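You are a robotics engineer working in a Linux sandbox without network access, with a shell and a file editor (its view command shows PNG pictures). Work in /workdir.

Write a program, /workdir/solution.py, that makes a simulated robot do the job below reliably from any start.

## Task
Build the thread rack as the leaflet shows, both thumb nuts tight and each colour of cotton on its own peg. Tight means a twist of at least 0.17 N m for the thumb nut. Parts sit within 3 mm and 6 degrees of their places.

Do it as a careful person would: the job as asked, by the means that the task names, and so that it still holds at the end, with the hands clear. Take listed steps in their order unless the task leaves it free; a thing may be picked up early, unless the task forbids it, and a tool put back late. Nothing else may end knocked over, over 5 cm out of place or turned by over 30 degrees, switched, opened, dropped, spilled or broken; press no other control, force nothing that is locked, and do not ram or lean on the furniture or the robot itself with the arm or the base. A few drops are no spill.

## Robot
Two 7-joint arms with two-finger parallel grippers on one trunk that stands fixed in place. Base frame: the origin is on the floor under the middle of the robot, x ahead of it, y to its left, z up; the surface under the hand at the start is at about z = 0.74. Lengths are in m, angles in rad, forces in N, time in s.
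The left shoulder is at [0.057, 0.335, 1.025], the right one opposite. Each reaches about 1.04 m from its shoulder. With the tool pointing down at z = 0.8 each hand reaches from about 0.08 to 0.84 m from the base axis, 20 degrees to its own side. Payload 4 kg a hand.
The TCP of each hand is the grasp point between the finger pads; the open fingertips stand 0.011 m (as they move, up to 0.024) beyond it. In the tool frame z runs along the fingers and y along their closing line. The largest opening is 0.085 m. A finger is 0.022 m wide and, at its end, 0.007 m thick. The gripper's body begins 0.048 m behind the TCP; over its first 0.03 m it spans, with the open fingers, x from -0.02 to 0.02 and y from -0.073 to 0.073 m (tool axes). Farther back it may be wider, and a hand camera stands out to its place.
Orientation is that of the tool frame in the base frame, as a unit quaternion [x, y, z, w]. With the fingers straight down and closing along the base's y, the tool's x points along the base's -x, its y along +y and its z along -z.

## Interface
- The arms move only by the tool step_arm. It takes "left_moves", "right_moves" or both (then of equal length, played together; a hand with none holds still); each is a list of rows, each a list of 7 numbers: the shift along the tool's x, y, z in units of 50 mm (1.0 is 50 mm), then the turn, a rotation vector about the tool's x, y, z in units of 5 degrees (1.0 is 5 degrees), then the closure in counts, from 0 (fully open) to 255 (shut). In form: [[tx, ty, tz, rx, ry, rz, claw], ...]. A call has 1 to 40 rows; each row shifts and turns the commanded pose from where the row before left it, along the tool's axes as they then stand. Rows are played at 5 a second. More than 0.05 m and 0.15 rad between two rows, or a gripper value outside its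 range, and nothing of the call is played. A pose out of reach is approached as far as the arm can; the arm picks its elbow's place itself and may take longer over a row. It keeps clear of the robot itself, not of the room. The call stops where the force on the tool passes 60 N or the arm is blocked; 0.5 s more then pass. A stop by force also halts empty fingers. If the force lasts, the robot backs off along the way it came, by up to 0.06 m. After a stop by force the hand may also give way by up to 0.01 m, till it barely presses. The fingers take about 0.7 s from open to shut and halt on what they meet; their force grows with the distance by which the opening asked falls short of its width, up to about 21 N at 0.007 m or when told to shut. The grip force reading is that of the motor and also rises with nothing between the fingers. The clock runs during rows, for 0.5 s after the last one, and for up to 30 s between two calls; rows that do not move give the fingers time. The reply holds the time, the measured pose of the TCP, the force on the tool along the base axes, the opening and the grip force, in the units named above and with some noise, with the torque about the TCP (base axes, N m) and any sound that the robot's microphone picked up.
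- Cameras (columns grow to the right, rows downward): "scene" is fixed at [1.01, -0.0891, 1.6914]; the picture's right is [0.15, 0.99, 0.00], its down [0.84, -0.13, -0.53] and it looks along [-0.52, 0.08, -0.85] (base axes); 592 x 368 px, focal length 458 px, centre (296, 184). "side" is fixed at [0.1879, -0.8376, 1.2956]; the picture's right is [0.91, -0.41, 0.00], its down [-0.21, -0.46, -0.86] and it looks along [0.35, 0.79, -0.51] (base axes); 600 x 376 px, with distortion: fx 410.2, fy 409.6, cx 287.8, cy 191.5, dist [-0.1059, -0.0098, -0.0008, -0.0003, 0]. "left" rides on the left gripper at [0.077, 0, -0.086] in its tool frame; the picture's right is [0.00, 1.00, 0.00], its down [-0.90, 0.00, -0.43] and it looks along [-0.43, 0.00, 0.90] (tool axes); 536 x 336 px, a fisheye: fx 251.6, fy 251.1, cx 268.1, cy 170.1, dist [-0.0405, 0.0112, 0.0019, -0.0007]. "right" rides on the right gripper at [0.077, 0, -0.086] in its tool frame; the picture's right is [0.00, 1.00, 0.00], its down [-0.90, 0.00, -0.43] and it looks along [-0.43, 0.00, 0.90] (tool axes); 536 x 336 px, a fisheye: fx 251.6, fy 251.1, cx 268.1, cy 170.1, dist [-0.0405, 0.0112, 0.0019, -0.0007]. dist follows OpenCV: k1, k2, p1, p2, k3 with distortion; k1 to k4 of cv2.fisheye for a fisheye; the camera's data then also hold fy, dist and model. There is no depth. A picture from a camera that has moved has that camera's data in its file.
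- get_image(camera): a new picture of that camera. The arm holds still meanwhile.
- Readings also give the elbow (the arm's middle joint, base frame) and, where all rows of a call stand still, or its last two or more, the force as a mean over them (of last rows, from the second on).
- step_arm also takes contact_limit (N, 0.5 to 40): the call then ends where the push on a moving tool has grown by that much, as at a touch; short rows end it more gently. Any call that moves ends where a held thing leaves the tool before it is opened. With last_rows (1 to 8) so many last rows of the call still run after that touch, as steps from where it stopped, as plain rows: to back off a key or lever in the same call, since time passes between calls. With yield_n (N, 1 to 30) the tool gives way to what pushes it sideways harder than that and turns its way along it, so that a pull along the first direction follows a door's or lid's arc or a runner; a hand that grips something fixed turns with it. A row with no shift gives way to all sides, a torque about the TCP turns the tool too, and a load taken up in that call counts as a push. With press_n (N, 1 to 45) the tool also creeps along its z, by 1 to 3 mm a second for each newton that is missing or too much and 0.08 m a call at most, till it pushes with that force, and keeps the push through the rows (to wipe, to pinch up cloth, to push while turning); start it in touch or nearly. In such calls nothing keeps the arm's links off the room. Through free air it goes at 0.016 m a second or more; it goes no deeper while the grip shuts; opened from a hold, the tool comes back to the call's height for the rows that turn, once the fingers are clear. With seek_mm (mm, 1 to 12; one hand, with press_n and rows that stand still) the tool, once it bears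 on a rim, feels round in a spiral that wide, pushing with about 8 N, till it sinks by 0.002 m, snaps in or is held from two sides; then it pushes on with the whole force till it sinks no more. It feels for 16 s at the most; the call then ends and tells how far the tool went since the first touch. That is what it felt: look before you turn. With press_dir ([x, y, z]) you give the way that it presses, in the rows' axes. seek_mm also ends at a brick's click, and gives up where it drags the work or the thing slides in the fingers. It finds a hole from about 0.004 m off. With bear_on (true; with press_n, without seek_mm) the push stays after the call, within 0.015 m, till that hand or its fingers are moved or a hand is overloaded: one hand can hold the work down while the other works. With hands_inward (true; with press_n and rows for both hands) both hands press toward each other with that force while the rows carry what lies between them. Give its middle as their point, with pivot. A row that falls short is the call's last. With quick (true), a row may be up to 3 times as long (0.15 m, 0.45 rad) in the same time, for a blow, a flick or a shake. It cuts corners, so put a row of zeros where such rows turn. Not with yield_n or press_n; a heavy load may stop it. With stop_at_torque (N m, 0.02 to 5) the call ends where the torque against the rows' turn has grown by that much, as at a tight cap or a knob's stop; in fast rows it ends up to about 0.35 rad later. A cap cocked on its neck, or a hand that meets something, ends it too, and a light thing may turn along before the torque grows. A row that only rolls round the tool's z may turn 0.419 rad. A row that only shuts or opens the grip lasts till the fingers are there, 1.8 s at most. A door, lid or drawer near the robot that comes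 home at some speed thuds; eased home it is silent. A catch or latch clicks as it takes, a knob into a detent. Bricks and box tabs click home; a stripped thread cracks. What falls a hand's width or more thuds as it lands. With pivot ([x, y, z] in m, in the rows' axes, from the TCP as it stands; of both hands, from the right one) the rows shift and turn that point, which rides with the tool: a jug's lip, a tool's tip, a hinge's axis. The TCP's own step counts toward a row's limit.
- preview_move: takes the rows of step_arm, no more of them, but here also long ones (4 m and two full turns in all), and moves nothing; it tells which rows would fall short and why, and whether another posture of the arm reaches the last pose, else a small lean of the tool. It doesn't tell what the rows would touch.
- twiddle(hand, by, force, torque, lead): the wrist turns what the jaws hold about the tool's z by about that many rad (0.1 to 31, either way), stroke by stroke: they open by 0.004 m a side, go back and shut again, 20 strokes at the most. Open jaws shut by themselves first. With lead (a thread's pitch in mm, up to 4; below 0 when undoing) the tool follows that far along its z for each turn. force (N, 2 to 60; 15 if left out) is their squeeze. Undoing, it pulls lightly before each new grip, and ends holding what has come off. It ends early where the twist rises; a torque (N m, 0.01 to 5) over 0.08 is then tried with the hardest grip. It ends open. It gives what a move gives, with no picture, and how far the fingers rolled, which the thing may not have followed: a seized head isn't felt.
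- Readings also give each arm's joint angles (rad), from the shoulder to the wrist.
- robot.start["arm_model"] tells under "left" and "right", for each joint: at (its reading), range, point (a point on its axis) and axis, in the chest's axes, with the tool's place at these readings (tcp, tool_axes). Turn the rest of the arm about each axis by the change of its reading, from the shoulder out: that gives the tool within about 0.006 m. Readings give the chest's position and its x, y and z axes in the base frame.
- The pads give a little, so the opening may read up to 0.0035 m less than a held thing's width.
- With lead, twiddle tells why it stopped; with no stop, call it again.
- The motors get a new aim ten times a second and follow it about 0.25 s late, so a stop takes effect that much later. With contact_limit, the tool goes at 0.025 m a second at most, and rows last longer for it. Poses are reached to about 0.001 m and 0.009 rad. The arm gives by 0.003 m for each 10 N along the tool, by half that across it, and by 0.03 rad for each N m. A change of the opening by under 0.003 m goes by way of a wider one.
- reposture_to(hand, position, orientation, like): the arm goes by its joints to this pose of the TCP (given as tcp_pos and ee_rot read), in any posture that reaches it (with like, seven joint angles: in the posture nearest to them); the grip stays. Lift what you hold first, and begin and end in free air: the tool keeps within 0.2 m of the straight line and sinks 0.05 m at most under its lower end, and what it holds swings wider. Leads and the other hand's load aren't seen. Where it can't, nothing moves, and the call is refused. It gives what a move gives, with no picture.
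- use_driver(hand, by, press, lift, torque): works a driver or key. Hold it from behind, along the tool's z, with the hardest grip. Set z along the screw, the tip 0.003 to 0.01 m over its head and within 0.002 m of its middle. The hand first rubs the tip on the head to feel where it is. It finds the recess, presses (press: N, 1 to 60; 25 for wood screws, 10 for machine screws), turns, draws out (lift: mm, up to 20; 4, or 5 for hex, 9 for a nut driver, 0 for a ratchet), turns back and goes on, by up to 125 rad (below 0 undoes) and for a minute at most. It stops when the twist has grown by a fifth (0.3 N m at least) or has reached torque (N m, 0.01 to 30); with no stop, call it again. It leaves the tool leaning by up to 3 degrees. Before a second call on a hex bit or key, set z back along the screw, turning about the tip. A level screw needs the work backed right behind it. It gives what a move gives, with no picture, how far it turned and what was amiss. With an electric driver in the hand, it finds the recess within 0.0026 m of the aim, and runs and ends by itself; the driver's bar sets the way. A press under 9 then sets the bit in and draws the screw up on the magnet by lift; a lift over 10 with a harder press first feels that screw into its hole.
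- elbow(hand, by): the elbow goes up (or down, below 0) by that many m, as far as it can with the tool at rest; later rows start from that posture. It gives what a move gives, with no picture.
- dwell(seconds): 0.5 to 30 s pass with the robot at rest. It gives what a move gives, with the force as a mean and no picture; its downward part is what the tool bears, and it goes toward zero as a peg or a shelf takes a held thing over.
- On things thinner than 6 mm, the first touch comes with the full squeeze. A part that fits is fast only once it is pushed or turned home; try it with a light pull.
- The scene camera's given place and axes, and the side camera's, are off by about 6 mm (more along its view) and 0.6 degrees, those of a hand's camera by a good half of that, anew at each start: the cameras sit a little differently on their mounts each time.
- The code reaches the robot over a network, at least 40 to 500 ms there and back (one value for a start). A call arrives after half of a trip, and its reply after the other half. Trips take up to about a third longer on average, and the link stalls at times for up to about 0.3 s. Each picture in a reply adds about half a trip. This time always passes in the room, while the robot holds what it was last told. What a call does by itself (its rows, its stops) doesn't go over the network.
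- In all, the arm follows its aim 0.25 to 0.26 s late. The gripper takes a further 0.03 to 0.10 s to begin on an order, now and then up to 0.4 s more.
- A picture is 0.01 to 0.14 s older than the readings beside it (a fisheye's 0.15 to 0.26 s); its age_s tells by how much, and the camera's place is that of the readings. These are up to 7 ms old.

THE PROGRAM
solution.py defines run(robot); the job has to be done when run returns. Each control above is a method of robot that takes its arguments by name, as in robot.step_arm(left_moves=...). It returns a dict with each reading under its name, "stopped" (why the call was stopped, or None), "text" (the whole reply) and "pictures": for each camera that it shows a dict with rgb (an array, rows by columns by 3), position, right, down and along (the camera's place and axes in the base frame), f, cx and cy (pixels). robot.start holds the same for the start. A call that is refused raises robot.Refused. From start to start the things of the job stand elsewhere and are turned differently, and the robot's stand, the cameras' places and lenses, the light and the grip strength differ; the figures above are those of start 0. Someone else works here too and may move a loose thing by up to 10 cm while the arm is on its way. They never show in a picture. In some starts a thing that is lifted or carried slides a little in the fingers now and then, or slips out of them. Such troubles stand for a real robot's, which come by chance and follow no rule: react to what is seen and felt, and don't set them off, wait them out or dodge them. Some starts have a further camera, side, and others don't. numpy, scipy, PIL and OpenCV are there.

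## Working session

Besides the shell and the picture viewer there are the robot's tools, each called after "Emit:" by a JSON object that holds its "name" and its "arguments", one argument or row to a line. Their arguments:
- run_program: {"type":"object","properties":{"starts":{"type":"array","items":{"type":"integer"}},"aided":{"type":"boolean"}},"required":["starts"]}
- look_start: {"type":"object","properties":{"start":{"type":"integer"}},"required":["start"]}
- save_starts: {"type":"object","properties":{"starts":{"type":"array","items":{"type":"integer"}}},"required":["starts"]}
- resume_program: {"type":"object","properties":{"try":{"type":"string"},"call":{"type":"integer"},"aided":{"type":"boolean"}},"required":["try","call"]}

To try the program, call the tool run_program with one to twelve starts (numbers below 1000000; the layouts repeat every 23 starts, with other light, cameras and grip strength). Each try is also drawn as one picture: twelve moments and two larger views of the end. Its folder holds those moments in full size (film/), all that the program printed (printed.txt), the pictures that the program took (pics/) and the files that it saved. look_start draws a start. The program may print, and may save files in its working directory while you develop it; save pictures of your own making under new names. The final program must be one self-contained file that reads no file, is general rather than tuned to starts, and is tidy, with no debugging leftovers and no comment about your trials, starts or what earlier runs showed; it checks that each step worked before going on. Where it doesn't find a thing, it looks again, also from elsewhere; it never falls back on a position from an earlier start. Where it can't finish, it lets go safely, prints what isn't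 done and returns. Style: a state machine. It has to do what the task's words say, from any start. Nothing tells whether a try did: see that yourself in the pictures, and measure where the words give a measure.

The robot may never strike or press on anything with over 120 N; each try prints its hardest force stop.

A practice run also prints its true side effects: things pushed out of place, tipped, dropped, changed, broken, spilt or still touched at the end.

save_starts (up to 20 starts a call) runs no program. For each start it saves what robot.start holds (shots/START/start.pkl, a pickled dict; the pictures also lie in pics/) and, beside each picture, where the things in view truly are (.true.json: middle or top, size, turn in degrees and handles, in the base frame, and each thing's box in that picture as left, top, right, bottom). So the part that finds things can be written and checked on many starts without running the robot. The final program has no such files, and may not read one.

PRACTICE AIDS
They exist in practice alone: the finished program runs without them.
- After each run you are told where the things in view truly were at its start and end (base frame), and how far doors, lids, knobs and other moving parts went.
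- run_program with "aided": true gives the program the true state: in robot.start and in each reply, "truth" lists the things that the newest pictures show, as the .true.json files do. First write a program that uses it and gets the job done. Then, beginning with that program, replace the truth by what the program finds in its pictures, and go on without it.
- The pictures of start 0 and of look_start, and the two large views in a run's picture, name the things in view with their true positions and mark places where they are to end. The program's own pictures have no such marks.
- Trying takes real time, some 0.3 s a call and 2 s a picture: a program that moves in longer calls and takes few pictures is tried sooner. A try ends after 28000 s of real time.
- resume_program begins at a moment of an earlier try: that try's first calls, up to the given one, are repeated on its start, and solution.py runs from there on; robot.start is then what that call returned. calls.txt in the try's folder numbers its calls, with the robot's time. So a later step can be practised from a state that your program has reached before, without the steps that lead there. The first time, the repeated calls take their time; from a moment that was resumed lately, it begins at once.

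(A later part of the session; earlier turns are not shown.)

```bash
cd /workdir && cat src/30_vision.py src/32_search.py src/33_colours.py src/34_finding.py
```

```text
# ---------------------------------------------------------------- pictures

MOUNT = frame_zx((0.077, 0, -0.086), (-0.43, 0, 0.9028), Y)


class Camera:
    """A hand camera; its mount and the colour that it gives to the boards are learnt from its pictures."""

    def __init__(self):
        self.mount, self.board = MOUNT, None


class View:
    """One picture of a hand camera."""

    def __init__(self, picture, camera, opening, load=()):
        left, _, right = np.linalg.svd(np.array([picture["right"], picture["down"], picture["along"]]).T)
        self.tool = frame(picture["position"], left @ right) @ inverse(MOUNT)
        self.camera, self.rgb = camera, np.ascontiguousarray(picture["rgb"], np.uint8)
        self.focal = np.array([picture["f"], picture.get("fy", picture["f"])])
        self.centre = np.array([picture["cx"], picture["cy"]])
        self.lens = [*picture["dist"][::-1], 1.0]
        self.fingers = Solids(finger_solids(opening) + PALM)
        self.load = Solids(list(load))
        self.free = self.free_pixels()

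    @property
    def pose(self):
        return self.tool @ self.camera.mount

    def project(self, points):
        pose = self.pose
        local = (points - pose[:3, 3]) @ pose[:3, :3]
        radius = np.hypot(local[..., 0], local[..., 1]) + 1e-12
        angle = np.minimum(np.arctan2(radius, local[..., 2]), 1.5)
        scale = angle * np.polyval(self.lens, angle ** 2) / radius
        return local[..., :2] * scale[..., None] * self.focal + self.centre

    def free_pixels(self, stride=4):
        """The pixels inside the lens's circle that the hand and its load leave free."""
        height, width = self.rgb.shape[:2]
        pixels = np.stack(np.meshgrid(np.arange(0, width, stride), np.arange(0, height, stride)), -1) + stride / 2
        plane = ((pixels - self.centre) / self.focal).reshape(-1, 2)
        bent = np.linalg.norm(plane, axis=1)
        angles = np.linspace(0, 1.5, 60)
        angle = np.interp(bent, angles * np.polyval(self.lens, angles ** 2), angles)
        far = apply(self.camera.mount, np.c_[unit(plane) * np.sin(angle)[:, None], np.cos(angle)])
        eye = self.camera.mount[:3, 3]
        free = (bent * self.focal[0] < width / 2 - 8) & ~self.fingers.hide(eye, far, 4 * MM)
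        free &= ~self.load.hide(eye, far, 2 * MM)
        return cv2.resize(free.reshape(pixels.shape[:2]).astype(np.uint8), (width, height),
                          interpolation=cv2.INTER_NEAREST)

    def sample(self, pixels, image=None):
        image = self.rgb if image is None else image
        return cv2.remap(image, pixels.astype(np.float32), None, cv2.INTER_LINEAR)

    def frames(self, pixels, margin=5):
        """Whether the pixels lie inside the picture and the lens's circle."""
        height, width = self.rgb.shape[:2]
        return ((np.linalg.norm(pixels - self.centre, axis=-1) < width / 2 - 4 - margin)
                & (pixels[..., 1] > margin) & (pixels[..., 1] < height - 1 - margin))

    def shows(self, points, hiders=None):
        eye = self.pose[:3, 3]
        local, own_eye = apply(inverse(self.tool), points), self.camera.mount[:3, 3]
        shown = self.frames(self.project(points)) & ~self.fingers.hide(own_eye, local, 1 * MM)
        shown &= ~self.load.hide(own_eye, local, 1.5 * MM)
        return shown if hiders is None else shown & ~hiders.hide(eye, points)


# ---------------------------------------------------------------- fitting a model to edges

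PEAKS = 4


class Trace:
    """The edges that one picture shows near the outline of one thing."""

    def __init__(self, view, thing, hiders, reach):
        self.view, self.thing = view, thing
        pose = view.pose
        eye = pose[:3, 3]
        points, directions = thing.shape.outline(apply(inverse(thing.pose), eye))
        points, directions = apply(thing.pose, points), directions @ thing.pose[:3, :3].T
        sideways = np.cross(unit(points - eye), directions)
        keep = view.shows(points, hiders) & (np.linalg.norm(sideways, axis=1) > 0.3)
        points, directions, sideways = points[keep], directions[keep], unit(sideways[keep])
        self.points, self.count = points, len(points)
        if not self.count:
            return
        self.pixels = view.project(points)
        tangent = unit(view.project(points + 1e-5 * directions) - self.pixels)
        self.normal = tangent[:, ::-1] * [-1, 1]
        rate = np.sum((view.project(points + 1e-5 * sideways) - self.pixels) * self.normal, axis=1) / 1e-5
        self.pull = rate[:, None] * sideways
        self.find_peaks(tangent, reach)

    def by_thing(self, centre):
        """How far each point moves in the picture as the thing shifts, or turns about the centre."""
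        return np.c_[self.pull, np.cross(self.points - centre, self.pull)]

    def by_camera(self):
        pose = self.view.pose
        return -self.by_thing(pose[:3, 3]) @ np.kron(np.eye(2), pose[:3, :3])

    def find_peaks(self, tangent, reach):
        """The strongest steps of colour across each point of the outline, to a part of a pixel."""
        offsets = np.arange(-reach - 2, reach + 2.1, 0.5)
        line = self.pixels[:, None] + offsets[:, None] * self.normal[:, None]
        lanes = [self.view.sample(line + lane * tangent[:, None]).astype(np.float32) for lane in (-1, 0, 1)]
        profile = sum(lanes) / 3
        step = np.linalg.norm(ndimage.gaussian_filter1d(profile, 1.3, axis=1, order=1), axis=2) * 2
        slant = np.linalg.norm(ndimage.gaussian_filter1d(lanes[2] - lanes[0], 1.3, axis=1), axis=2) / 2
        level = ndimage.uniform_filter1d(profile.mean(axis=2), 7, axis=1) + 25
        before, here, after = step[:, 2:-4], step[:, 3:-3], step[:, 4:-2]
        contrast = np.maximum(here - slant[:, 3:-3], 0) / level[:, 3:-3] * ((here > before) & (here >= after))
        exact = offsets[3:-3] + 0.25 * (before - after) / np.minimum(before - 2 * here + after, -1e-6)
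        best = np.argsort(-contrast, axis=1)[:, :PEAKS]
        contrast = np.take_along_axis(contrast, best, axis=1)
        self.offsets = np.clip(np.take_along_axis(exact, best, axis=1), -reach - 2, reach + 2)
        self.strength = contrast ** 2 / (contrast ** 2 + 0.05 ** 2)


def hiders_of(thing, others):
    return Solids([solid for other in others if other is not thing
                   and np.linalg.norm(other.centre - thing.centre) < other.shape.size + thing.shape.size + 0.15
                   for solid in other.solids])


def traces_of(thing, views, others, reach):
    hiders = hiders_of(thing, others)
    traces = [Trace(view, thing, hiders, reach) for view in views]
    return [trace for trace in traces if trace.count >= 5]


def nudge(things, centre, change):
    """Moves things by a small shift and a small turn about the centre."""
    for thing in things:
        thing.pose = frame(centre + change[:3]) @ turn(change[3:]) @ frame(-centre) @ thing.pose


def descend(slopes, traces, prior, so_far, reach):
    """The change that draws the outlines on to the edges, which are weighed ever more sharply; and its score."""
    offsets, strength = np.vstack([trace.offsets for trace in traces]), np.vstack([trace.strength for trace in traces])
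    change = np.zeros(slopes.shape[1])
    for blur in np.geomspace(reach / 2, max(reach / 5, 0.55), 10):
        belief = strength * np.exp(-0.5 * ((offsets - (slopes @ change)[:, None]) / blur) ** 2)
        belief /= (belief.sum(axis=1, keepdims=True) + 0.15) * max(blur, 1.0) ** 2
        change = np.linalg.solve(slopes.T @ (slopes * belief.sum(axis=1, keepdims=True)) + prior,
                                 slopes.T @ np.sum(belief * offsets, axis=1) - prior @ so_far)
    support = strength * np.exp(-0.5 * ((offsets - (slopes @ change)[:, None]) / 0.8) ** 2)
    return change, float(support.max(axis=1).sum() / (len(support) + 10))


def leeway(millimetres, radians, pose=np.eye(4), centre=None):
    """A prior that allows such shifts along, and turns about, the pose's axes; for changes about the centre."""
    lever = np.zeros(3) if centre is None else pose[:3, 3] - centre
    to_own = np.kron(np.eye(2), pose[:3, :3].T) @ np.block([[np.eye(3), np.cross(np.eye(3), lever).T],
                                                            [np.zeros((3, 3)), np.eye(3)]])
    return to_own.T @ np.diag(1 / np.r_[np.array(millimetres) * MM, radians] ** 2) @ to_own


FREE = leeway((10, 10, 10), (0.3, 0.3, 0.3))
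LEVEL = leeway((10, 10, 1e-3), (1e-5, 1e-5, 0.3))


def fit(thing, views, others=(), prior=FREE, reaches=(6, 3, 2), riders=()):
    """Fits the thing's pose, with what rides on it, to the pictures, and scores how well they bear it out."""
    so_far, thing.score, thing.seen = np.zeros(6), 0.0, 0
    for reach in reaches:
        traces = [trace for part in (thing, *riders) for trace in traces_of(part, views, others, reach)]
        if not traces:
            break
        centre = thing.centre
        slopes = np.vstack([trace.by_thing(centre) for trace in traces])
        change, thing.score = descend(slopes, traces, prior, so_far, reach)
        nudge((thing, *riders), centre, change)
        so_far, thing.seen = so_far + change, len(slopes)
    return thing


def adjust(things, views, others=(), reaches=(3, 2, 2)):
    """Fits the things' poses and the cameras' mounts together."""
    cameras = list({id(view.camera): view.camera for view in views}.values())
    size = 6 * (len(things) + len(cameras))
    prior = block_diag(*[LEVEL if thing.shape in (BASE, BOARD) else FREE for thing in things], *[FREE] * len(cameras))
    for reach in reaches:
        traces = [trace for thing in things for trace in traces_of(thing, views, others, reach)]
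        slopes = np.zeros((sum(trace.count for trace in traces), size))
        row = 0
        for trace in traces:
            own, lens = things.index(trace.thing), len(things) + cameras.index(trace.view.camera)
            slopes[row:row + trace.count, 6 * own:6 * own + 6] = trace.by_thing(trace.thing.centre)
            slopes[row:row + trace.count, 6 * lens:6 * lens + 6] = trace.by_camera()
            row += trace.count
        change = descend(slopes, traces, prior, np.zeros(size), reach)[0].reshape(-1, 6)
        for thing, part in zip(things, change):
            nudge([thing], thing.centre, part)
        for camera, part in zip(cameras, change[len(things):]):
            camera.mount = camera.mount @ frame(part[:3]) @ turn(part[3:])


# ---------------------------------------------------------------- searching

LOGARITHM = np.log(np.arange(256) + 25).astype(np.float32)
LAYER, BINS = 4 * MM, 8


class Sweep:
    """The edges of many pictures laid on level planes: they add up only at their true height."""

    def __init__(self, views, area, pitch=2 * MM):
        self.views, self.pitch, self.layers = views, pitch, {}
        self.cells = 8 * np.ceil(area.half[:2] / pitch / 4).astype(int)
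        self.origin = area.pose @ frame([*(-self.cells * pitch / 2), -area.pose[2, 3]])

    def laid(self, view, height):
        """The part of the plane that a view covers: its window, its edges and their weight."""
        eye = apply(inverse(self.origin), view.pose[:3, 3])
        above = eye[2] - height
        first = np.clip(np.floor((eye[:2] - 2 * above) / self.pitch / 8), 0, self.cells // 8).astype(int)
        last = np.clip(np.ceil((eye[:2] + 2 * above) / self.pitch / 8), 0, self.cells // 8).astype(int)
        if above < 0.05 or np.any(last <= first):
            return None
        xs, ys = ((8 * np.arange(first[k] - 1, last[k] + 1) + 3.5) * self.pitch for k in (0, 1))
        points = np.stack([*np.meshgrid(xs, ys, indexing="ij"), np.full((len(xs), len(ys)), height)], axis=-1)
        distance = np.linalg.norm(points - eye, axis=-1)
        coarse = np.dstack([view.project(apply(self.origin, points)), above ** 2 / (distance ** 2 + 0.15 ** 2) ** 2 / 6])
        fine = cv2.resize(coarse.astype(np.float32), None, fx=8, fy=8, interpolation=cv2.INTER_LINEAR)[8:-8, 8:-8]
        pixels = np.ascontiguousarray(fine[..., :2])
        weight = cv2.erode(view.sample(pixels, view.free), np.ones((3, 3), np.uint8)) * fine[..., 2]
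        image = cv2.GaussianBlur(cv2.LUT(view.sample(pixels), LOGARITHM), (3, 3), 0.6)
        dx, dy = cv2.Scharr(image, -1, 0, 1, scale=1 / 32), cv2.Scharr(image, -1, 1, 0, scale=1 / 32)
        ones = np.ones((1, 3), np.float32)
        cosine, sine = cv2.transform(dx * dx - dy * dy, ones), cv2.transform(2 * dx * dy, ones)
        scale = weight / (cv2.magnitude(cosine, sine) + 0.07 ** 2)
        return np.s_[8 * first[0]:8 * last[0], 8 * first[1]:8 * last[1]], cosine * scale, sine * scale, weight

    def layer(self, index):
        """For each direction across an edge, how clearly the plane shows one (-7 to 7)."""
        if index not in self.layers:
            sums = np.zeros((3, *self.cells), np.float32)
            for view in self.views:
                window, *maps = self.laid(view, TABLE + index * LAYER) or (None,)
                for total, part in zip(sums, maps):
                    total[window] += part
            cosine, sine = 7 * sums[:2] / (sums[2] + 0.1)
            self.layers[index] = np.array([np.rint(np.cos(angle) * cosine + np.sin(angle) * sine)
                                           for angle in 2 * np.pi * np.arange(BINS) / BINS], np.int8)
        return self.layers[index]

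    def match(self, points, directions):
        """The mean evidence for these edges, for each shift of them that keeps their middle in the area."""
        cells = np.rint(points[:, :2] / self.pitch).astype(int).tolist()
        layers = np.rint((points[:, 2] - TABLE) / LAYER).astype(int).tolist()
        bins = (np.rint(np.arctan2(directions[:, 0], -directions[:, 1]) / np.pi * BINS).astype(int) % BINS).tolist()
        total, (rows, columns) = np.zeros(self.cells, np.int16), self.cells
        for first in range(0, len(cells), 18):
            part = np.zeros(self.cells, np.int8)
            for (x, y), layer, direction in itertools.islice(zip(cells, layers, bins), first, first + 18):
                if abs(x) < rows and abs(y) < columns:
                    part[max(-x, 0):rows - max(x, 0), max(-y, 0):columns - max(y, 0)] += \
                        self.layer(layer)[direction, max(x, 0):rows + min(x, 0), max(y, 0):columns + min(y, 0)]
            total += part
        return total

    def propose(self, shape, rest, count):
        """The best poses of a shape that lies in this way, whatever its place and heading."""
        rest = shifted(rest, -apply(rest, shape.middle) * [1, 1, 0])
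        points, directions = shape.outline(apply(inverse(rest), [1e-3, 2e-3, 50]))
        points, directions = apply(rest, points), directions @ rest[:3, :3].T
        usable = (np.abs(directions[:, 2]) < 0.9) & (points[:, 2] > TABLE + 3 * MM)
        lengthwise = np.abs(directions[:, 0]) > 0.7
        groups = [np.flatnonzero(usable & kind) for kind in (lengthwise, ~lengthwise)]
        chosen = np.concatenate([np.resize(group[spread_out(points[group] * [1, 1, 0], 36, MM)], 36)
                                 for group in groups if len(group)])
        points, directions = points[chosen], directions[chosen]
        circle = 2 * np.pi / (shape.turns if abs(rest[2, 2]) > 0.999 else 1)
        steps = 1 if circle < 1 else int(np.ceil(circle * shape.size / self.pitch / 1.8))
        best, yaws = np.full(self.cells, -1, np.int16), np.zeros(self.cells, np.float32)
        for yaw in np.arange(steps) * circle / steps:
            axes = turn(yaw * Z)[:3, :3]
            total = self.match(points @ axes.T, directions @ axes.T)
            np.putmask(yaws, total > best, yaw)
            np.maximum(best, total, out=best)
        smooth = cv2.GaussianBlur(best.astype(np.float32), (3, 3), 0.4)
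        peaks = np.argwhere((smooth == cv2.dilate(smooth, np.ones((7, 7), np.uint8))) & (best > 0))
        peaks = peaks[np.argsort(-best[tuple(peaks.T)])[:count]]
        return [Thing(shape, self.origin @ level_frame([*(peak * self.pitch), 0], yaws[tuple(peak)]) @ rest)
                for peak in peaks]


def spread_out(points, count, spacing):
    """Indices of up to so many points that lie well apart."""
    chosen, distance = [], np.full(len(points), np.inf)
    while len(chosen) < count and distance.max() > spacing:
        chosen.append(np.argmax(distance))
        distance = np.minimum(distance, np.linalg.norm(points - points[chosen[-1]], axis=1))
    return np.array(chosen)



# ---------------------------------------------------------------- colours

# Brightness, red against green and blue against green, as logarithms and relative to the boards.
COTTONS = {
    "white": (0.33, 0.07, 0.0), "grey": (-0.15, 0.06, 0.03), "brown": (-0.68, 0.39, -0.24),
    "black": (-1.0, 0.1, 0.0), "green": (-0.6, -0.53, -0.66), "teal": (-0.32, -0.86, 0.05),
    "blue": (-0.52, -0.23, 0.6), "purple": (-0.46, 0.51, 0.68), "red": (-0.67, 1.1, 0.04),
    "orange": (-0.36, 0.68, -0.72), "yellow": (-0.22, 0.24, -1.22), "pink": (0.03, 0.56, 0.21)}
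WOOD, BRASS = (-0.1, 0.23, -0.24), (-0.45, 0.3, -0.72)
AROUND = np.array([heading(angle) for angle in np.arange(16) * np.pi / 8])
COTTON_SURFACE = np.vstack([np.c_[12.6 * MM * AROUND + height * MM * Z, AROUND] for height in (13, 20, 27)])
FLANGE_SURFACE = np.vstack([np.c_[8.5 * MM * AROUND + (20 + 20 * end) * MM * Z, np.tile(end * Z, (16, 1))]
                            for end in (-1, 1)])
NUT_SURFACE = np.vstack([np.c_[7 * MM * AROUND + 16 * MM * Z, np.tile(Z, (16, 1))],
                         np.c_[10.5 * MM * AROUND + 5 * MM * Z, np.tile(-Z, (16, 1))],
                         np.c_[13 * MM * AROUND + 10 * MM * Z, AROUND]])
BOARD_SURFACE = np.array([[x * MM, y * MM, BOARD_HEIGHT, *Z] for x in range(-140, 141, 20) for y in range(-110, 111, 20)])


def colours_of(thing, surface, view, others):
    """The colours (logarithms) of those surface points that face the camera, as if they all faced up."""
    points, normals = apply(thing.pose, surface[:, :3]), surface[:, 3:] @ thing.pose[:3, :3].T
    facing = np.sum(unit(view.pose[:3, 3] - points) * normals, axis=1) > 0.25
    facing[facing] = view.shows(points[facing], hiders_of(thing, others))
    if not facing.any():
        return np.zeros((0, 3))
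    return np.log(view.sample(view.project(points[facing])[None])[0] + 8.0) + 0.55 * (1 - normals[facing, 2:])


def balance(views, known):
    """Learns what colour each camera gives to the boards."""
    for camera in {view.camera for view in views}:
        camera.board = np.median(np.vstack([colours_of(board, BOARD_SURFACE, view, known) for board in known for view in views
                                            if board.shape is BOARD and view.camera is camera]), axis=0)


def tone(thing, surface, views, others):
    """The tone of a surface, or None where it is not seen."""
    colours = np.vstack([colours_of(thing, surface, view, others) - view.camera.board for view in views])
    if len(colours) < 6:
        return None
    red, green, blue = np.median(colours, axis=0)
    return np.array([(red + green + blue) / 3, red - green, blue - green])


def unlike(one, other):
    return np.linalg.norm((np.array(one) - other) / [0.3, 0.12, 0.12])


def looks_right(thing, views, others):
    """Whether the colours suit a reel or a nut; the larger parts are told by their edges alone."""
    if thing.shape is NUT:
        seen = tone(thing, NUT_SURFACE, views, others)
        return seen is not None and unlike(seen, BRASS) < 2.6
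    if thing.shape is REEL:
        flange, cotton = (tone(thing, surface, views, others) for surface in (FLANGE_SURFACE, COTTON_SURFACE))
        return (flange is None or unlike(flange, WOOD) < 3.5) and (flange is not None or cotton is not None) \
            and (cotton is None or min(unlike(cotton, colour) for colour in COTTONS.values()) < 3.5)
    return True


def name_colours(reels, names, views, others):
    """Gives each reel one of the names, so that they suit best as a whole."""
    tones = [tone(reel, COTTON_SURFACE, views_on(reel.centre, views, 14), others) for reel in reels]
    cost = [[9.0 if seen is None else unlike(seen, COTTONS[name]) ** 2 for name in names] for seen in tones]
    for reel, name in zip(*linear_sum_assignment(np.reshape(cost, (len(reels), len(names))))):
        reels[reel].colour = names[name]


def overlap(one, other, share=0.04):
    """Whether two things would stand in the same place."""
    if np.linalg.norm(one.centre - other.centre) > one.shape.size + other.shape.size:
        return False
    if len(one.shape.core) > len(other.shape.core):
        one, other = other, one
    inside = apply(inverse(other.pose) @ one.pose, one.shape.core)
    return np.mean(other.shape.body.distance(as_balls(inside)) < 0) > share


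def behind(thing, other):
    x, _, z = apply(inverse(other.pose), thing.centre)
    return other.shape is LEAFLET and abs(x) < 0.21 and z < 0


def best_of(candidates, count, known, least):
    """The best candidates that stand clear of one another and of the known things."""
    chosen = []
    for candidate in sorted(candidates, key=lambda thing: -thing.score):
        if len(chosen) < count and candidate.score >= least \
                and not any(overlap(candidate, other) for other in [*known, *chosen]):
            chosen.append(candidate)
    return chosen


def find_layout(views):
    """The leaflet, the base, the boards and the sides in their slots, as far as distant views show them."""
    sweep, found = Sweep(views, box((120, 1150), (-1000, 1000), (0, 1)), 4 * MM), []
    for shape, count in ((LEAFLET, 1), (BASE, 1), (BOARD, 2)):
        candidates = [fit(thing, views, found, LEVEL, (6, 4, 3))
                      for thing in sweep.propose(shape, RESTS[shape][0], 5 * count)]
        found += best_of(candidates, count, found, 0.38)
    if found:
        adjust(found, views, found, (4, 3, 2))
    slots = [board.pose @ end @ level_frame((x * MM, 0, 6 * MM), yaw) for board in found if board.shape is BOARD
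             for end in BOARD.symmetries for x in KIT_SLOTS for yaw in (0, np.pi)]
    return found + best_of([fit(Thing(SIDE, pose), views, found, LEVEL, (4, 3, 2)) for pose in slots], 2, [], 0.3)


def area_round(points, margin):
    """The smallest level rectangle round the points, widened by the margin, with its x the long way."""
    centre, size, degrees = cv2.minAreaRect(np.asarray(points)[:, :2].astype(np.float32, order="C"))
    pose = level_frame([*centre, TABLE + 0.02], np.radians(degrees) + (size[1] > size[0]) * np.pi / 2)
    return Solid(pose, np.array([max(size) / 2 + margin, min(size) / 2 + margin, 0.1]))


def raster(area, spacing):
    """Points that cover the area, row by row to and fro."""
    xs, ys = (np.linspace(-half, half, 2 + int(2 * half / spacing)) for half in area.half[:2])
    return apply(area.pose, [(x, y, 0) for row, x in enumerate(xs) for y in (ys[::-1] if row % 2 else ys)])


def views_on(point, views, count):
    """The views that show the point best."""
    def remoteness(view):
        pixel = view.project(point)
        if not view.frames(pixel, 12) or not view.free[int(pixel[1]), int(pixel[0])]:
            return np.inf
        return np.linalg.norm(view.pose[:3, 3] - point)

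    return [view for view in sorted(views, key=remoteness)[:count] if remoteness(view) < np.inf]


def underside(thing, others):
    """The thing's gap to whatever is nearest, the table included; below 0 where it cuts into something."""
    points = apply(thing.pose, np.vstack([thing.shape.corners, thing.shape.edges[:, :3]]))
    near = Solids([solid for other in others if other is not thing for solid in other.solids])
    return min(points[:, 2].min() - TABLE, near.distance(as_balls(points)).min())


def settle(thing, views, others):
    """Sets the thing squarely on the table, a board or the base, if the pictures bear that out as well."""
    up = thing.pose[2, :3]
    square = np.round(up) if thing.shape.turns < 24 or abs(up[2]) > 0.5 else unit(up * [1, 1, 0])
    if up @ square < np.cos(0.12) or np.linalg.norm(square) > 1.01:
        return thing
    level = Thing(thing.shape, thing.pose)
    nudge([level], level.centre, np.r_[0, 0, 0, np.cross(thing.pose[:3, :3] @ square, Z)])
    heights = TABLE + np.array([*LEVELS, 6] if thing.shape is SIDE else LEVELS) * MM
    lowest = apply(level.pose, thing.shape.corners)[:, 2].min()
    height = heights[np.argmin(np.abs(heights - lowest))]
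    if abs(height - lowest) < 2.5 * MM:
        level.pose = thing.shape.resting(level.pose, height)
        fit(level, views, [other for other in others if other is not thing], LEVEL, (2, 2))
        if level.score > thing.score - 0.04:
            thing.pose, thing.score = level.pose, level.score
    return thing


def hollow(nut, views, others):
    """From 1 where the nut's hole shows dark as it should to -1 where it does not; 0 where it faces away."""
    contrasts = []
    for view in views:
        hole, collar = (colours_of(nut, np.c_[radius * MM * AROUND, np.tile(-Z, (16, 1))], view, others)
                        for radius in (1, 5.5))
        if len(hole) and len(collar):
            contrasts.append(np.median(collar) - np.median(hole))
    return np.clip(np.median(contrasts) / 0.2 - 1, -1, 1) if contrasts else 0.0


def tumbled(nut, views, others):
    """The nut in the attitude that suits the pictures best: its outline alone says little about that."""
    trials = [Thing(NUT, frame(nut.centre) @ attitude @ frame(-NUT.middle))
              for attitude in orientations(np.arange(5) * np.pi / 5, 8, 1)]
    best = max((fit(trial, views, others, reaches=(3, 2)) for trial in [*trials, Thing(NUT, nut.pose)]),
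               key=lambda trial: trial.score + 0.2 * hollow(trial, views, others))
    return settle(fit(best, views, others, reaches=(2, 2)), views, others)


def find_pins(views, known):
    """The pins on one half of the board that has no slots."""
    return best_of([fit(Thing(PINS, board.pose @ end), views_on(apply(board.pose @ end, PINS.middle), views, 8), known, LEVEL, (2,))
                    for board in known if board.shape is BOARD for end in BOARD.symmetries], 1, [], 0.3)


def find(shape, count, sweep, known):
    """Up to so many things of this shape; the likelier ways of lying are tried first."""
    candidates, sure = [], []
    for rest in RESTS[shape]:
        fresh = (thing for thing in sweep.propose(shape, rest, 30 + 5 * count)
                 if not any(overlap(thing, other, 0.25) or behind(thing, other) for other in known + sure))
        for thing in itertools.islice(fresh, 4 + count - len(sure)):
            views = views_on(thing.centre, sweep.views, 6)
            if fit(thing, views, known, reaches=(4, 2)).score < 0.3 or not looks_right(thing, views, known):
                continue
            if shape is not NUT:
                candidates.append(settle(fit(thing, views, known, reaches=(3, 2)), views, known))
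            elif not any(overlap(thing, other) for other in candidates):
                candidates.append(tumbled(thing, views, known))
        candidates = [thing for thing in candidates if abs(underside(thing, known)) < 3.5 * MM]
        sure = best_of(candidates, count, known, 0.42 if shape is NUT else 0.52)
        if len(sure) == count:
            break
    return best_of(candidates, count, known, 0.3)
```

```bash
cd /workdir && cat src/40_arm.py src/50_motion.py
```

```text
# ---------------------------------------------------------------- arms

FULL_OPENING = 0.085
ROW_SHIFT, ROW_TURN = 0.045, 0.14


def claw_for(opening):
    return float(np.clip(255 * (1 - opening / (FULL_OPENING + 0.001)), 0, 255))


class Arm:
    """One arm: its readings, its kinematics and its plain moves."""

    def __init__(self, rig, name):
        self.rig, self.name = rig, name
        self.model = rig.robot.start["arm_model"][name]
        self.chest = np.array(rig.reply["chest position"], float)
        points = np.array(self.model["point"])
        self.shoulder = self.chest + [points[0][0], points[0][1], points[1][2]]
        self.upper = np.linalg.norm(points[3] - points[1])
        self.fore = np.linalg.norm(points[5] - points[3])
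        self.tool = np.linalg.norm(np.array(self.model["tcp"]) - points[5])
        self.roll_sign = np.sign(np.dot(self.model["axis"][6], self.model["tool_axes"][2]))
        self.offset, self.skew = np.zeros(3), np.eye(3)
        self.claw = 0.0
        self.aim = self.pose

    def reading(self, key):
        return np.array(self.rig.reply[f"{self.name}_{key}"], float)

    @property
    def pose(self):
        """The tool's pose: its reading, less the error that the last picture's data showed."""
        axes = Rotation.from_quat(self.reading("ee_rot")).as_matrix()
        return frame(self.reading("tcp_pos") + self.offset, self.skew @ axes)

    @property
    def opening(self):
        return float(self.reading("opening"))

    @property
    def force(self):
        steady = f"{self.name}_mean force" in self.rig.reply
        return self.reading("mean force" if steady else "force")

    def adopt(self, pose):
        """Takes the tool's pose from a picture, which gives it more exactly than the reading."""
        before = self.pose
        self.offset = pose[:3, 3] - self.reading("tcp_pos")
        self.skew = pose[:3, :3] @ Rotation.from_quat(self.reading("ee_rot")).as_matrix().T
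        self.aim = self.aim @ inverse(before) @ pose

    # kinematics

    def posture(self, poses):
        """For poses (n, 4, 4), with the elbow up: spare reach, wrist bend, last joint, elbow, wrist."""
        tool_x, tool_z = poses[:, :3, 0], poses[:, :3, 2]
        wrist = poses[:, :3, 3] - self.tool * tool_z
        length = np.linalg.norm(wrist - self.shoulder, axis=1)
        out = unit(wrist - self.shoulder)
        hinge = unit(np.cross(Z, out))
        used = np.minimum(length, self.upper + self.fore - 1e-6)
        along = (self.upper ** 2 - self.fore ** 2 + used ** 2) / (2 * used)
        rise = np.sqrt(np.maximum(self.upper ** 2 - along ** 2, 0))
        elbow = self.shoulder + along[:, None] * out + rise[:, None] * np.cross(out, hinge)
        forearm = unit(wrist - elbow)
        bend = np.arccos(np.clip(np.sum(forearm * tool_z, axis=1), -1, 1))
        pin = unit(np.cross(forearm, tool_z))
        pin *= np.where(np.sum(pin * hinge, axis=1) < -0.5, -1, 1)[:, None]
        zero = np.cross(tool_z, pin)
        roll = np.arctan2(np.sum(np.cross(zero, tool_x) * tool_z, axis=1), np.sum(zero * tool_x, axis=1))
        spare = np.minimum(self.upper + self.fore - length, length - 0.27)
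        return spare, bend, roll, elbow, wrist

    def forward(self, joints):
        pose = np.eye(4)
        for angle, at, point, axis in zip(joints, self.model["at"], self.model["point"], self.model["axis"]):
            pose = pose @ frame(point) @ turn(unit(axis) * (angle - at)) @ frame(-np.array(point))
        return frame(self.chest) @ pose @ frame(self.model["tcp"], np.array(self.model["tool_axes"]).T)

    def elbow_up_joints(self, pose):
        _, bend, roll, _, wrist = self.posture(pose[None])
        out = wrist[0] - self.shoulder
        swing = np.arctan2(out[1], out[0]) * np.sign(self.model["axis"][0][2])

        def miss(joints):
            error = inverse(pose) @ self.forward(joints)
            return np.r_[error[:3, 3], 0.3 * rotation_vector(error), joints[2]]

        return least_squares(miss, [swing, 0.5, 0, 1.3, 0, bend[0], self.roll_sign * roll[0]]).x

    def strain(self, poses):
        """What the poses cost the arm; infinite where it cannot take them."""
        spare, bend, roll, _, _ = self.posture(poses)
        cost = (2 * np.exp(-np.maximum(spare, 0) / 0.02) + np.exp((bend - 2.0) / 0.12) + 0.7 * np.exp(-bend / 0.2)
                + np.exp((np.abs(roll) - 2.7) / 0.3))
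        return np.where((spare > 1.5 * MM) & (bend < 1.99) & (np.abs(roll) < 2.8), cost, np.inf)

    def polar(self, pose):
        """The wrist's bearing, distance and height from the shoulder, the tool's z as seen that way, and its roll."""
        out = pose[:3, 3] - self.tool * pose[:3, 2] - self.shoulder
        bearing = np.arctan2(out[1], out[0])
        seen = turn(-bearing * Z) @ pose
        roll = yaw_of(inverse(frame_zx(0 * Z, seen[:3, 2], np.cross(seen[:3, 2], Y))) @ seen)
        return np.array([bearing, np.hypot(out[0], out[1]), out[2], *seen[:3, 2], roll])

    def from_polar(self, polar):
        bearing, distance, height, *tool_z, roll = polar
        seen = frame_zx([distance, 0, height] + self.tool * unit(tool_z), tool_z, np.cross(tool_z, Y))
        return level_frame(self.shoulder, bearing) @ seen @ turn(roll * Z)

    def sweep(self, start, goal, spacing=0.025):
        """Poses on the way round the shoulder to the goal, rolling the way that the last joint allows."""
        first, last = self.polar(start), self.polar(goal)
        for polar, pose in ((first, start), (last, goal)):
            roll = self.posture(pose[None])[2][0]
            polar[6] = roll + wrapped(polar[6] - roll) if abs(polar[6]) > 1.8 and abs(roll) > 1.8 else polar[6]
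        if abs(first[6]) > 2.0 and gap(start, self.pose)[1] < 0.5:
            joint = self.roll_sign * self.reading("joint angles")[6]
            first[6] = joint + wrapped(first[6] - joint)
        change = np.abs(last - first)
        length = max(gap(start, goal)[0], 0.17 * (change[6] + change[0]), 0.2 * np.linalg.norm(change[3:6]))
        return np.array([self.from_polar(first + share * (last - first))
                         for share in np.linspace(0, 1, 2 + int(length / spacing))])

    def raised(self, poses, lift):
        """The poses lifted, and moved in or out where that would take them out of reach."""
        out = poses[:, :3, 3] - self.tool * poses[:, :3, 2] - self.shoulder
        length, distance = np.linalg.norm(out, axis=1), np.hypot(out[:, 0], out[:, 1])
        least, most = (np.sqrt(np.maximum(limit ** 2 - (out[:, 2] + lift) ** 2, 0.01))
                       for limit in (np.minimum(length, 0.3), np.maximum(length, self.upper + self.fore - 0.015)))
        poses = poses.copy()
        poses[:, :2, 3] += out[:, :2] * (np.clip(distance, least, most) / distance - 1)[:, None]
        poses[:, 2, 3] += lift
        return poses

    # moves

    def rows(self, poses, step):
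        """Rows that pass along the poses at an even pace; step is a row's length, for all poses or for each."""
        poses = [self.aim, *poses]
        legs = np.array([gap(a, b) for a, b in zip(poses, poses[1:])])
        clock = np.r_[0, np.cumsum(np.maximum(legs[:, 0] / step, legs[:, 1] / ROW_TURN) + 1e-6)]
        rows, at = [], self.aim
        for place in np.interp(np.linspace(0, clock[-1], 2 + int(clock[-1]))[1:], clock, np.arange(len(poses))):
            leg = min(int(place), len(legs) - 1)
            following = between(poses[leg], poses[leg + 1], place - leg)
            change = inverse(at) @ following
            rows.append([*(change[:3, 3] / 0.05).tolist(),
                         *(np.degrees(rotation_vector(change)) / 5).tolist(), self.claw])
            at = following
        return rows

    def still(self, count):
        return [[0.0] * 6 + [self.claw] for _ in range(count)]

    def play(self, rows, **options):
        """Plays rows; returns why the arm was stopped, or None."""
        for first in range(0, len(rows), 40):
            reply = self.rig.call("step_arm", **{f"{self.name}_moves": rows[first:first + 40]}, **options)
            if reply["stopped"]:
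                return reply["stopped"]
        return None

    def follow(self, poses, step=ROW_SHIFT, rest=1, **options):
        """Moves through the poses; returns why the arm was stopped, or None."""
        stopped = self.play(self.rows(poses, step) + self.still(rest), **options)
        distance, angle = gap(self.pose, poses[-1])
        if stopped or options.get("press_n") or distance > 6 * MM or angle > 0.04:
            self.aim = self.pose
        else:
            self.aim = between(poses[-1], self.pose, 0.25)
        return stopped

    def is_at(self, pose, distance=6 * MM, angle=0.04):
        return bool(np.all(np.array(gap(self.pose, pose)) < [distance, angle]))

    def set_opening(self, opening):
        self.claw = claw_for(opening)
        self.play(self.still(1))

    def shut(self):
        self.claw = 255.0
        self.play(self.still(1))

    def special(self, control, **arguments):
        """A control that leaves the tool at a pose of its own choosing."""
        reply = self.rig.call(control, hand=self.name, **arguments)
        self.aim = self.pose
        return reply

    def reposture(self, pose):
        """Goes by the joints to the pose, with the elbow up."""
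        self.special("reposture_to", position=(pose[:3, 3] - self.offset).tolist(),
                     orientation=Rotation.from_matrix(pose[:3, :3]).as_quat().tolist(),
                     like=self.elbow_up_joints(pose).tolist())


# ---------------------------------------------------------------- moving among things

LIFTS = np.arange(14) * 0.025
ROOM = 0.04
GAZES = orientations((0, 0.3, 0.6, 0.9, 1.2), 12, 12)


def cheapest_levels(toll):
    """For each station the level of the cheapest way that climbs at the first and comes down at the last."""
    total, choices = np.cumsum(toll[0]), []
    for station in toll[1:]:
        options = np.array([np.r_[np.inf, total[:-1]] + 0.4, total, np.r_[total[1:], np.inf] + 0.4])
        choices.append(options.argmin(axis=0) - 1)
        total = options.min(axis=0) + station
    levels = [np.argmin(total + np.cumsum(toll[-1]) - toll[-1])]
    for choice in choices[::-1]:
        levels.append(levels[-1] + choice[levels[-1]])
    return levels[::-1]


class Hand(Arm):
    """An arm with its camera and its load, which keeps clear of what has been found."""

    def __init__(self, rig, name):
        super().__init__(rig, name)
        self.camera = Camera()
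        self.load, self.hold = None, None

    @property
    def other(self):
        return next(hand for hand in self.rig.hands if hand is not self)

    def look(self):
        picture = self.rig.picture(self.name)
        solids = [solid.moved(self.hold) for solid in self.load.shape.solids] if self.load else []
        view = View(picture, self.camera, self.opening, solids)
        self.adopt(view.tool)
        return view

    def obstacles(self, *without):
        columns = [rod(*hand.shoulder[:2] / MM, (600, 1100), 130) for hand in self.rig.hands]
        return Solids([solid for thing in self.rig.things if thing is not self.load and thing not in without
                       for solid in thing.solids] + columns)

    def body(self, opening, hold=None, shape=None):
        """Balls, in the tool's axes, for the hand and what it holds."""
        balls = hand_balls(int(round(np.clip(opening, 0, FULL_OPENING) / MM)))
        if hold is None:
            return balls
        return np.vstack([balls, np.c_[apply(hold, shape.balls[:, :3]), shape.balls[:, 3]]])

    def own_body(self):
        if self.load:
            return self.body(self.opening, self.hold, self.load.shape)
        return self.body(max(self.opening, (1 - self.claw / 255) * FULL_OPENING))

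    def clearance(self, poses, body, obstacles):
        """For each pose the least gap to an obstacle, and the height of the lowest point over the floor."""
        _, _, _, elbow, wrist = self.posture(poses)
        forearm = wrist[:, None] + np.linspace(0, 1, 5)[:, None] * (elbow - wrist)[:, None]
        centres = np.concatenate([body[:, :3] @ poses[:, :3, :3].transpose(0, 2, 1) + poses[:, None, :3, 3], forearm], 1)
        radii = np.broadcast_to(np.r_[body[:, 3], [0.06] * 5], centres.shape[:2])
        gaps = obstacles.distance(np.c_[centres.reshape(-1, 3), radii.ravel()], ROOM).reshape(radii.shape)
        return gaps.min(axis=1), (centres[..., 2] - radii).min(axis=1) - self.rig.floor

    def route(self, goal):
        """The lowest roomy way to the goal, and the clearance along it."""
        sweep = self.sweep(self.aim, goal)
        poses = np.stack([self.raised(sweep, lift) for lift in LIFTS], axis=1)
        gaps, height = self.clearance(poses.reshape(-1, 4, 4), self.own_body(), self.obstacles())
        gaps = np.minimum(gaps, height)
        toll = (1 + 40 * (1 - gaps / ROOM) ** 4 + 1000 * (gaps < 0) + 4 * np.clip(1 - height / 0.08, 0, 1)
                + 100 * np.isinf(self.strain(poses.reshape(-1, 4, 4)))).reshape(poses.shape[:2])
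        levels = cheapest_levels(toll)
        cells = ([(0, level) for level in range(levels[0])] + list(enumerate(levels))
                 + [(len(sweep) - 1, level) for level in range(levels[-1])[::-1]])
        stations, levels = np.array(cells).T
        gaps = gaps.reshape(toll.shape)[stations, levels]
        if gaps.min() < min(gaps[0], gaps[-1], 0) - 2 * MM:
            raise Trouble(f"there is no free way for the {self.name} hand")
        return poses[stations, levels], gaps

    def go(self, goal, rest=1):
        """Goes over and round things to a pose in free air."""
        for _ in range(2):
            poses, gaps = self.route(goal)
            steps = np.clip(1.2 * ndimage.minimum_filter1d(gaps, 3), 0.012, ROW_SHIFT)
            stopped = self.follow(poses[1:], steps[1:], rest)
            if stopped:
                raise Trouble(f"the {self.name} hand was stopped on its way: {stopped}")
            if self.is_at(goal):
                return
            self.straighten()
        raise Trouble(f"the {self.name} hand did not reach its goal")

    def straighten(self):
        """Brings the elbow back up where it has drifted aside."""
        if self.posture(self.pose[None])[3][0, 2] - self.reading("elbow")[2] > 0.015:
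            self.special("elbow", by=0.2)

    def stance(self, bearing, distance, height, pitch=0.0):
        """A pose by the tool's bearing and distance from the shoulder, with the camera on the far side."""
        out = heading(bearing)
        position = self.shoulder * [1, 1, 0] + distance * out + height * Z
        return frame_zx(position, np.sin(pitch) * out - np.cos(pitch) * Z, out + Z)

    def park(self):
        goal = self.stance(1.35 * np.sign(self.shoulder[1]), 0.36, 1.1)
        if not self.is_at(goal, 0.02, 0.1):
            self.go(goal)

    def effort(self, poses):
        """About how many seconds it takes to get to each pose."""
        roll = np.abs(self.posture(poses)[2] - self.posture(self.aim[None])[2])
        lean = np.linalg.norm(poses[:, :3, 2] - self.aim[:3, 2], axis=1)
        return np.maximum(np.linalg.norm(poses[:, :3, 3] - self.aim[:3, 3], axis=1) / 0.2, np.hypot(roll, lean) / 0.7)

    def viewpoints(self, point, distance, flattest=1.0):
        """Poses that aim the camera at the point from this distance, and what they cost the arm."""
        cameras = GAZES @ self.camera.mount
        poses = GAZES.copy()
        poses[:, :3, 3] = point - distance * cameras[:, :3, 2] - cameras[:, :3, 3]
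        slant = np.arccos(-cameras[:, 2, 2])
        cost = self.strain(poses)
        usable = (slant <= flattest) & (cost < 1.5)
        return poses[usable], cost[usable]

    def first_free(self, poses, cost, margin=0.025):
        """The cheapest of the poses at which the hand has room, or None."""
        order, body, obstacles = np.argsort(cost), self.own_body(), self.obstacles()
        for first in range(0, len(order), 40):
            batch = poses[order[first:first + 40]]
            gaps, height = self.clearance(batch, body, obstacles)
            free = np.flatnonzero((gaps >= margin) & (height > 0.06))
            if len(free):
                return batch[free[0]]
        return None

    def outlook(self, point, distance, earlier=(), **slants):
        """A free pose that shows the point: near at hand, from above, and unlike the earlier ones."""
        for farther in (1, 1.2, 1.5, 2):
            poses, cost = self.viewpoints(point, farther * distance, **slants)
            gaze = poses[:, :3, :3] @ self.camera.mount[:3, 2]
            cost = cost + 0.12 * self.effort(poses) + 2 * (1 + gaze[:, 2])
            for pose in earlier:
                cost += 3 * np.exp(-np.linalg.norm(gaze - pose[:3, :3] @ self.camera.mount[:3, 2], axis=1) / 0.4)
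                cost += np.exp(-np.linalg.norm(poses[:, :3, 0] - pose[:3, 0], axis=1) / 0.8)
            pose = self.first_free(poses, cost)
            if pose is not None:
                return pose
        return None

    def handicap(self, point):
        """How awkward it is for this hand to look at the point."""
        poses, cost = self.viewpoints(point, 0.32)
        return np.min(cost + 2 * (1 + poses[:, 2, :3] @ self.camera.mount[:3, 2]), initial=9) \
            + 0.3 * np.linalg.norm(point - self.shoulder)


class Rig:
    """The robot with its newest readings, and the things that have been found."""

    def __init__(self, robot):
        self.robot, self.reply, self.things = robot, robot.start, []
        self.floor, self.area, self.ground = TABLE, None, None
        self.hands = [Hand(self, name) for name in ("left", "right")]

    def call(self, control, **arguments):
        try:
            self.reply = getattr(self.robot, control)(**arguments)
        except self.robot.Refused as refusal:
            raise Trouble(f"{control} was refused: {refusal}") from None
        return self.reply

    def picture(self, camera):
        return self.robot.get_image(camera=camera)["pictures"][camera]

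    def all(self, *shapes):
        return [thing for thing in self.things if thing.shape in shapes]

    def on_table(self, points):
        """Whether the points lie where the table is known to be: among the things that stood on it."""
        return self.ground.find_simplex(points[:, :2]) >= 0
```

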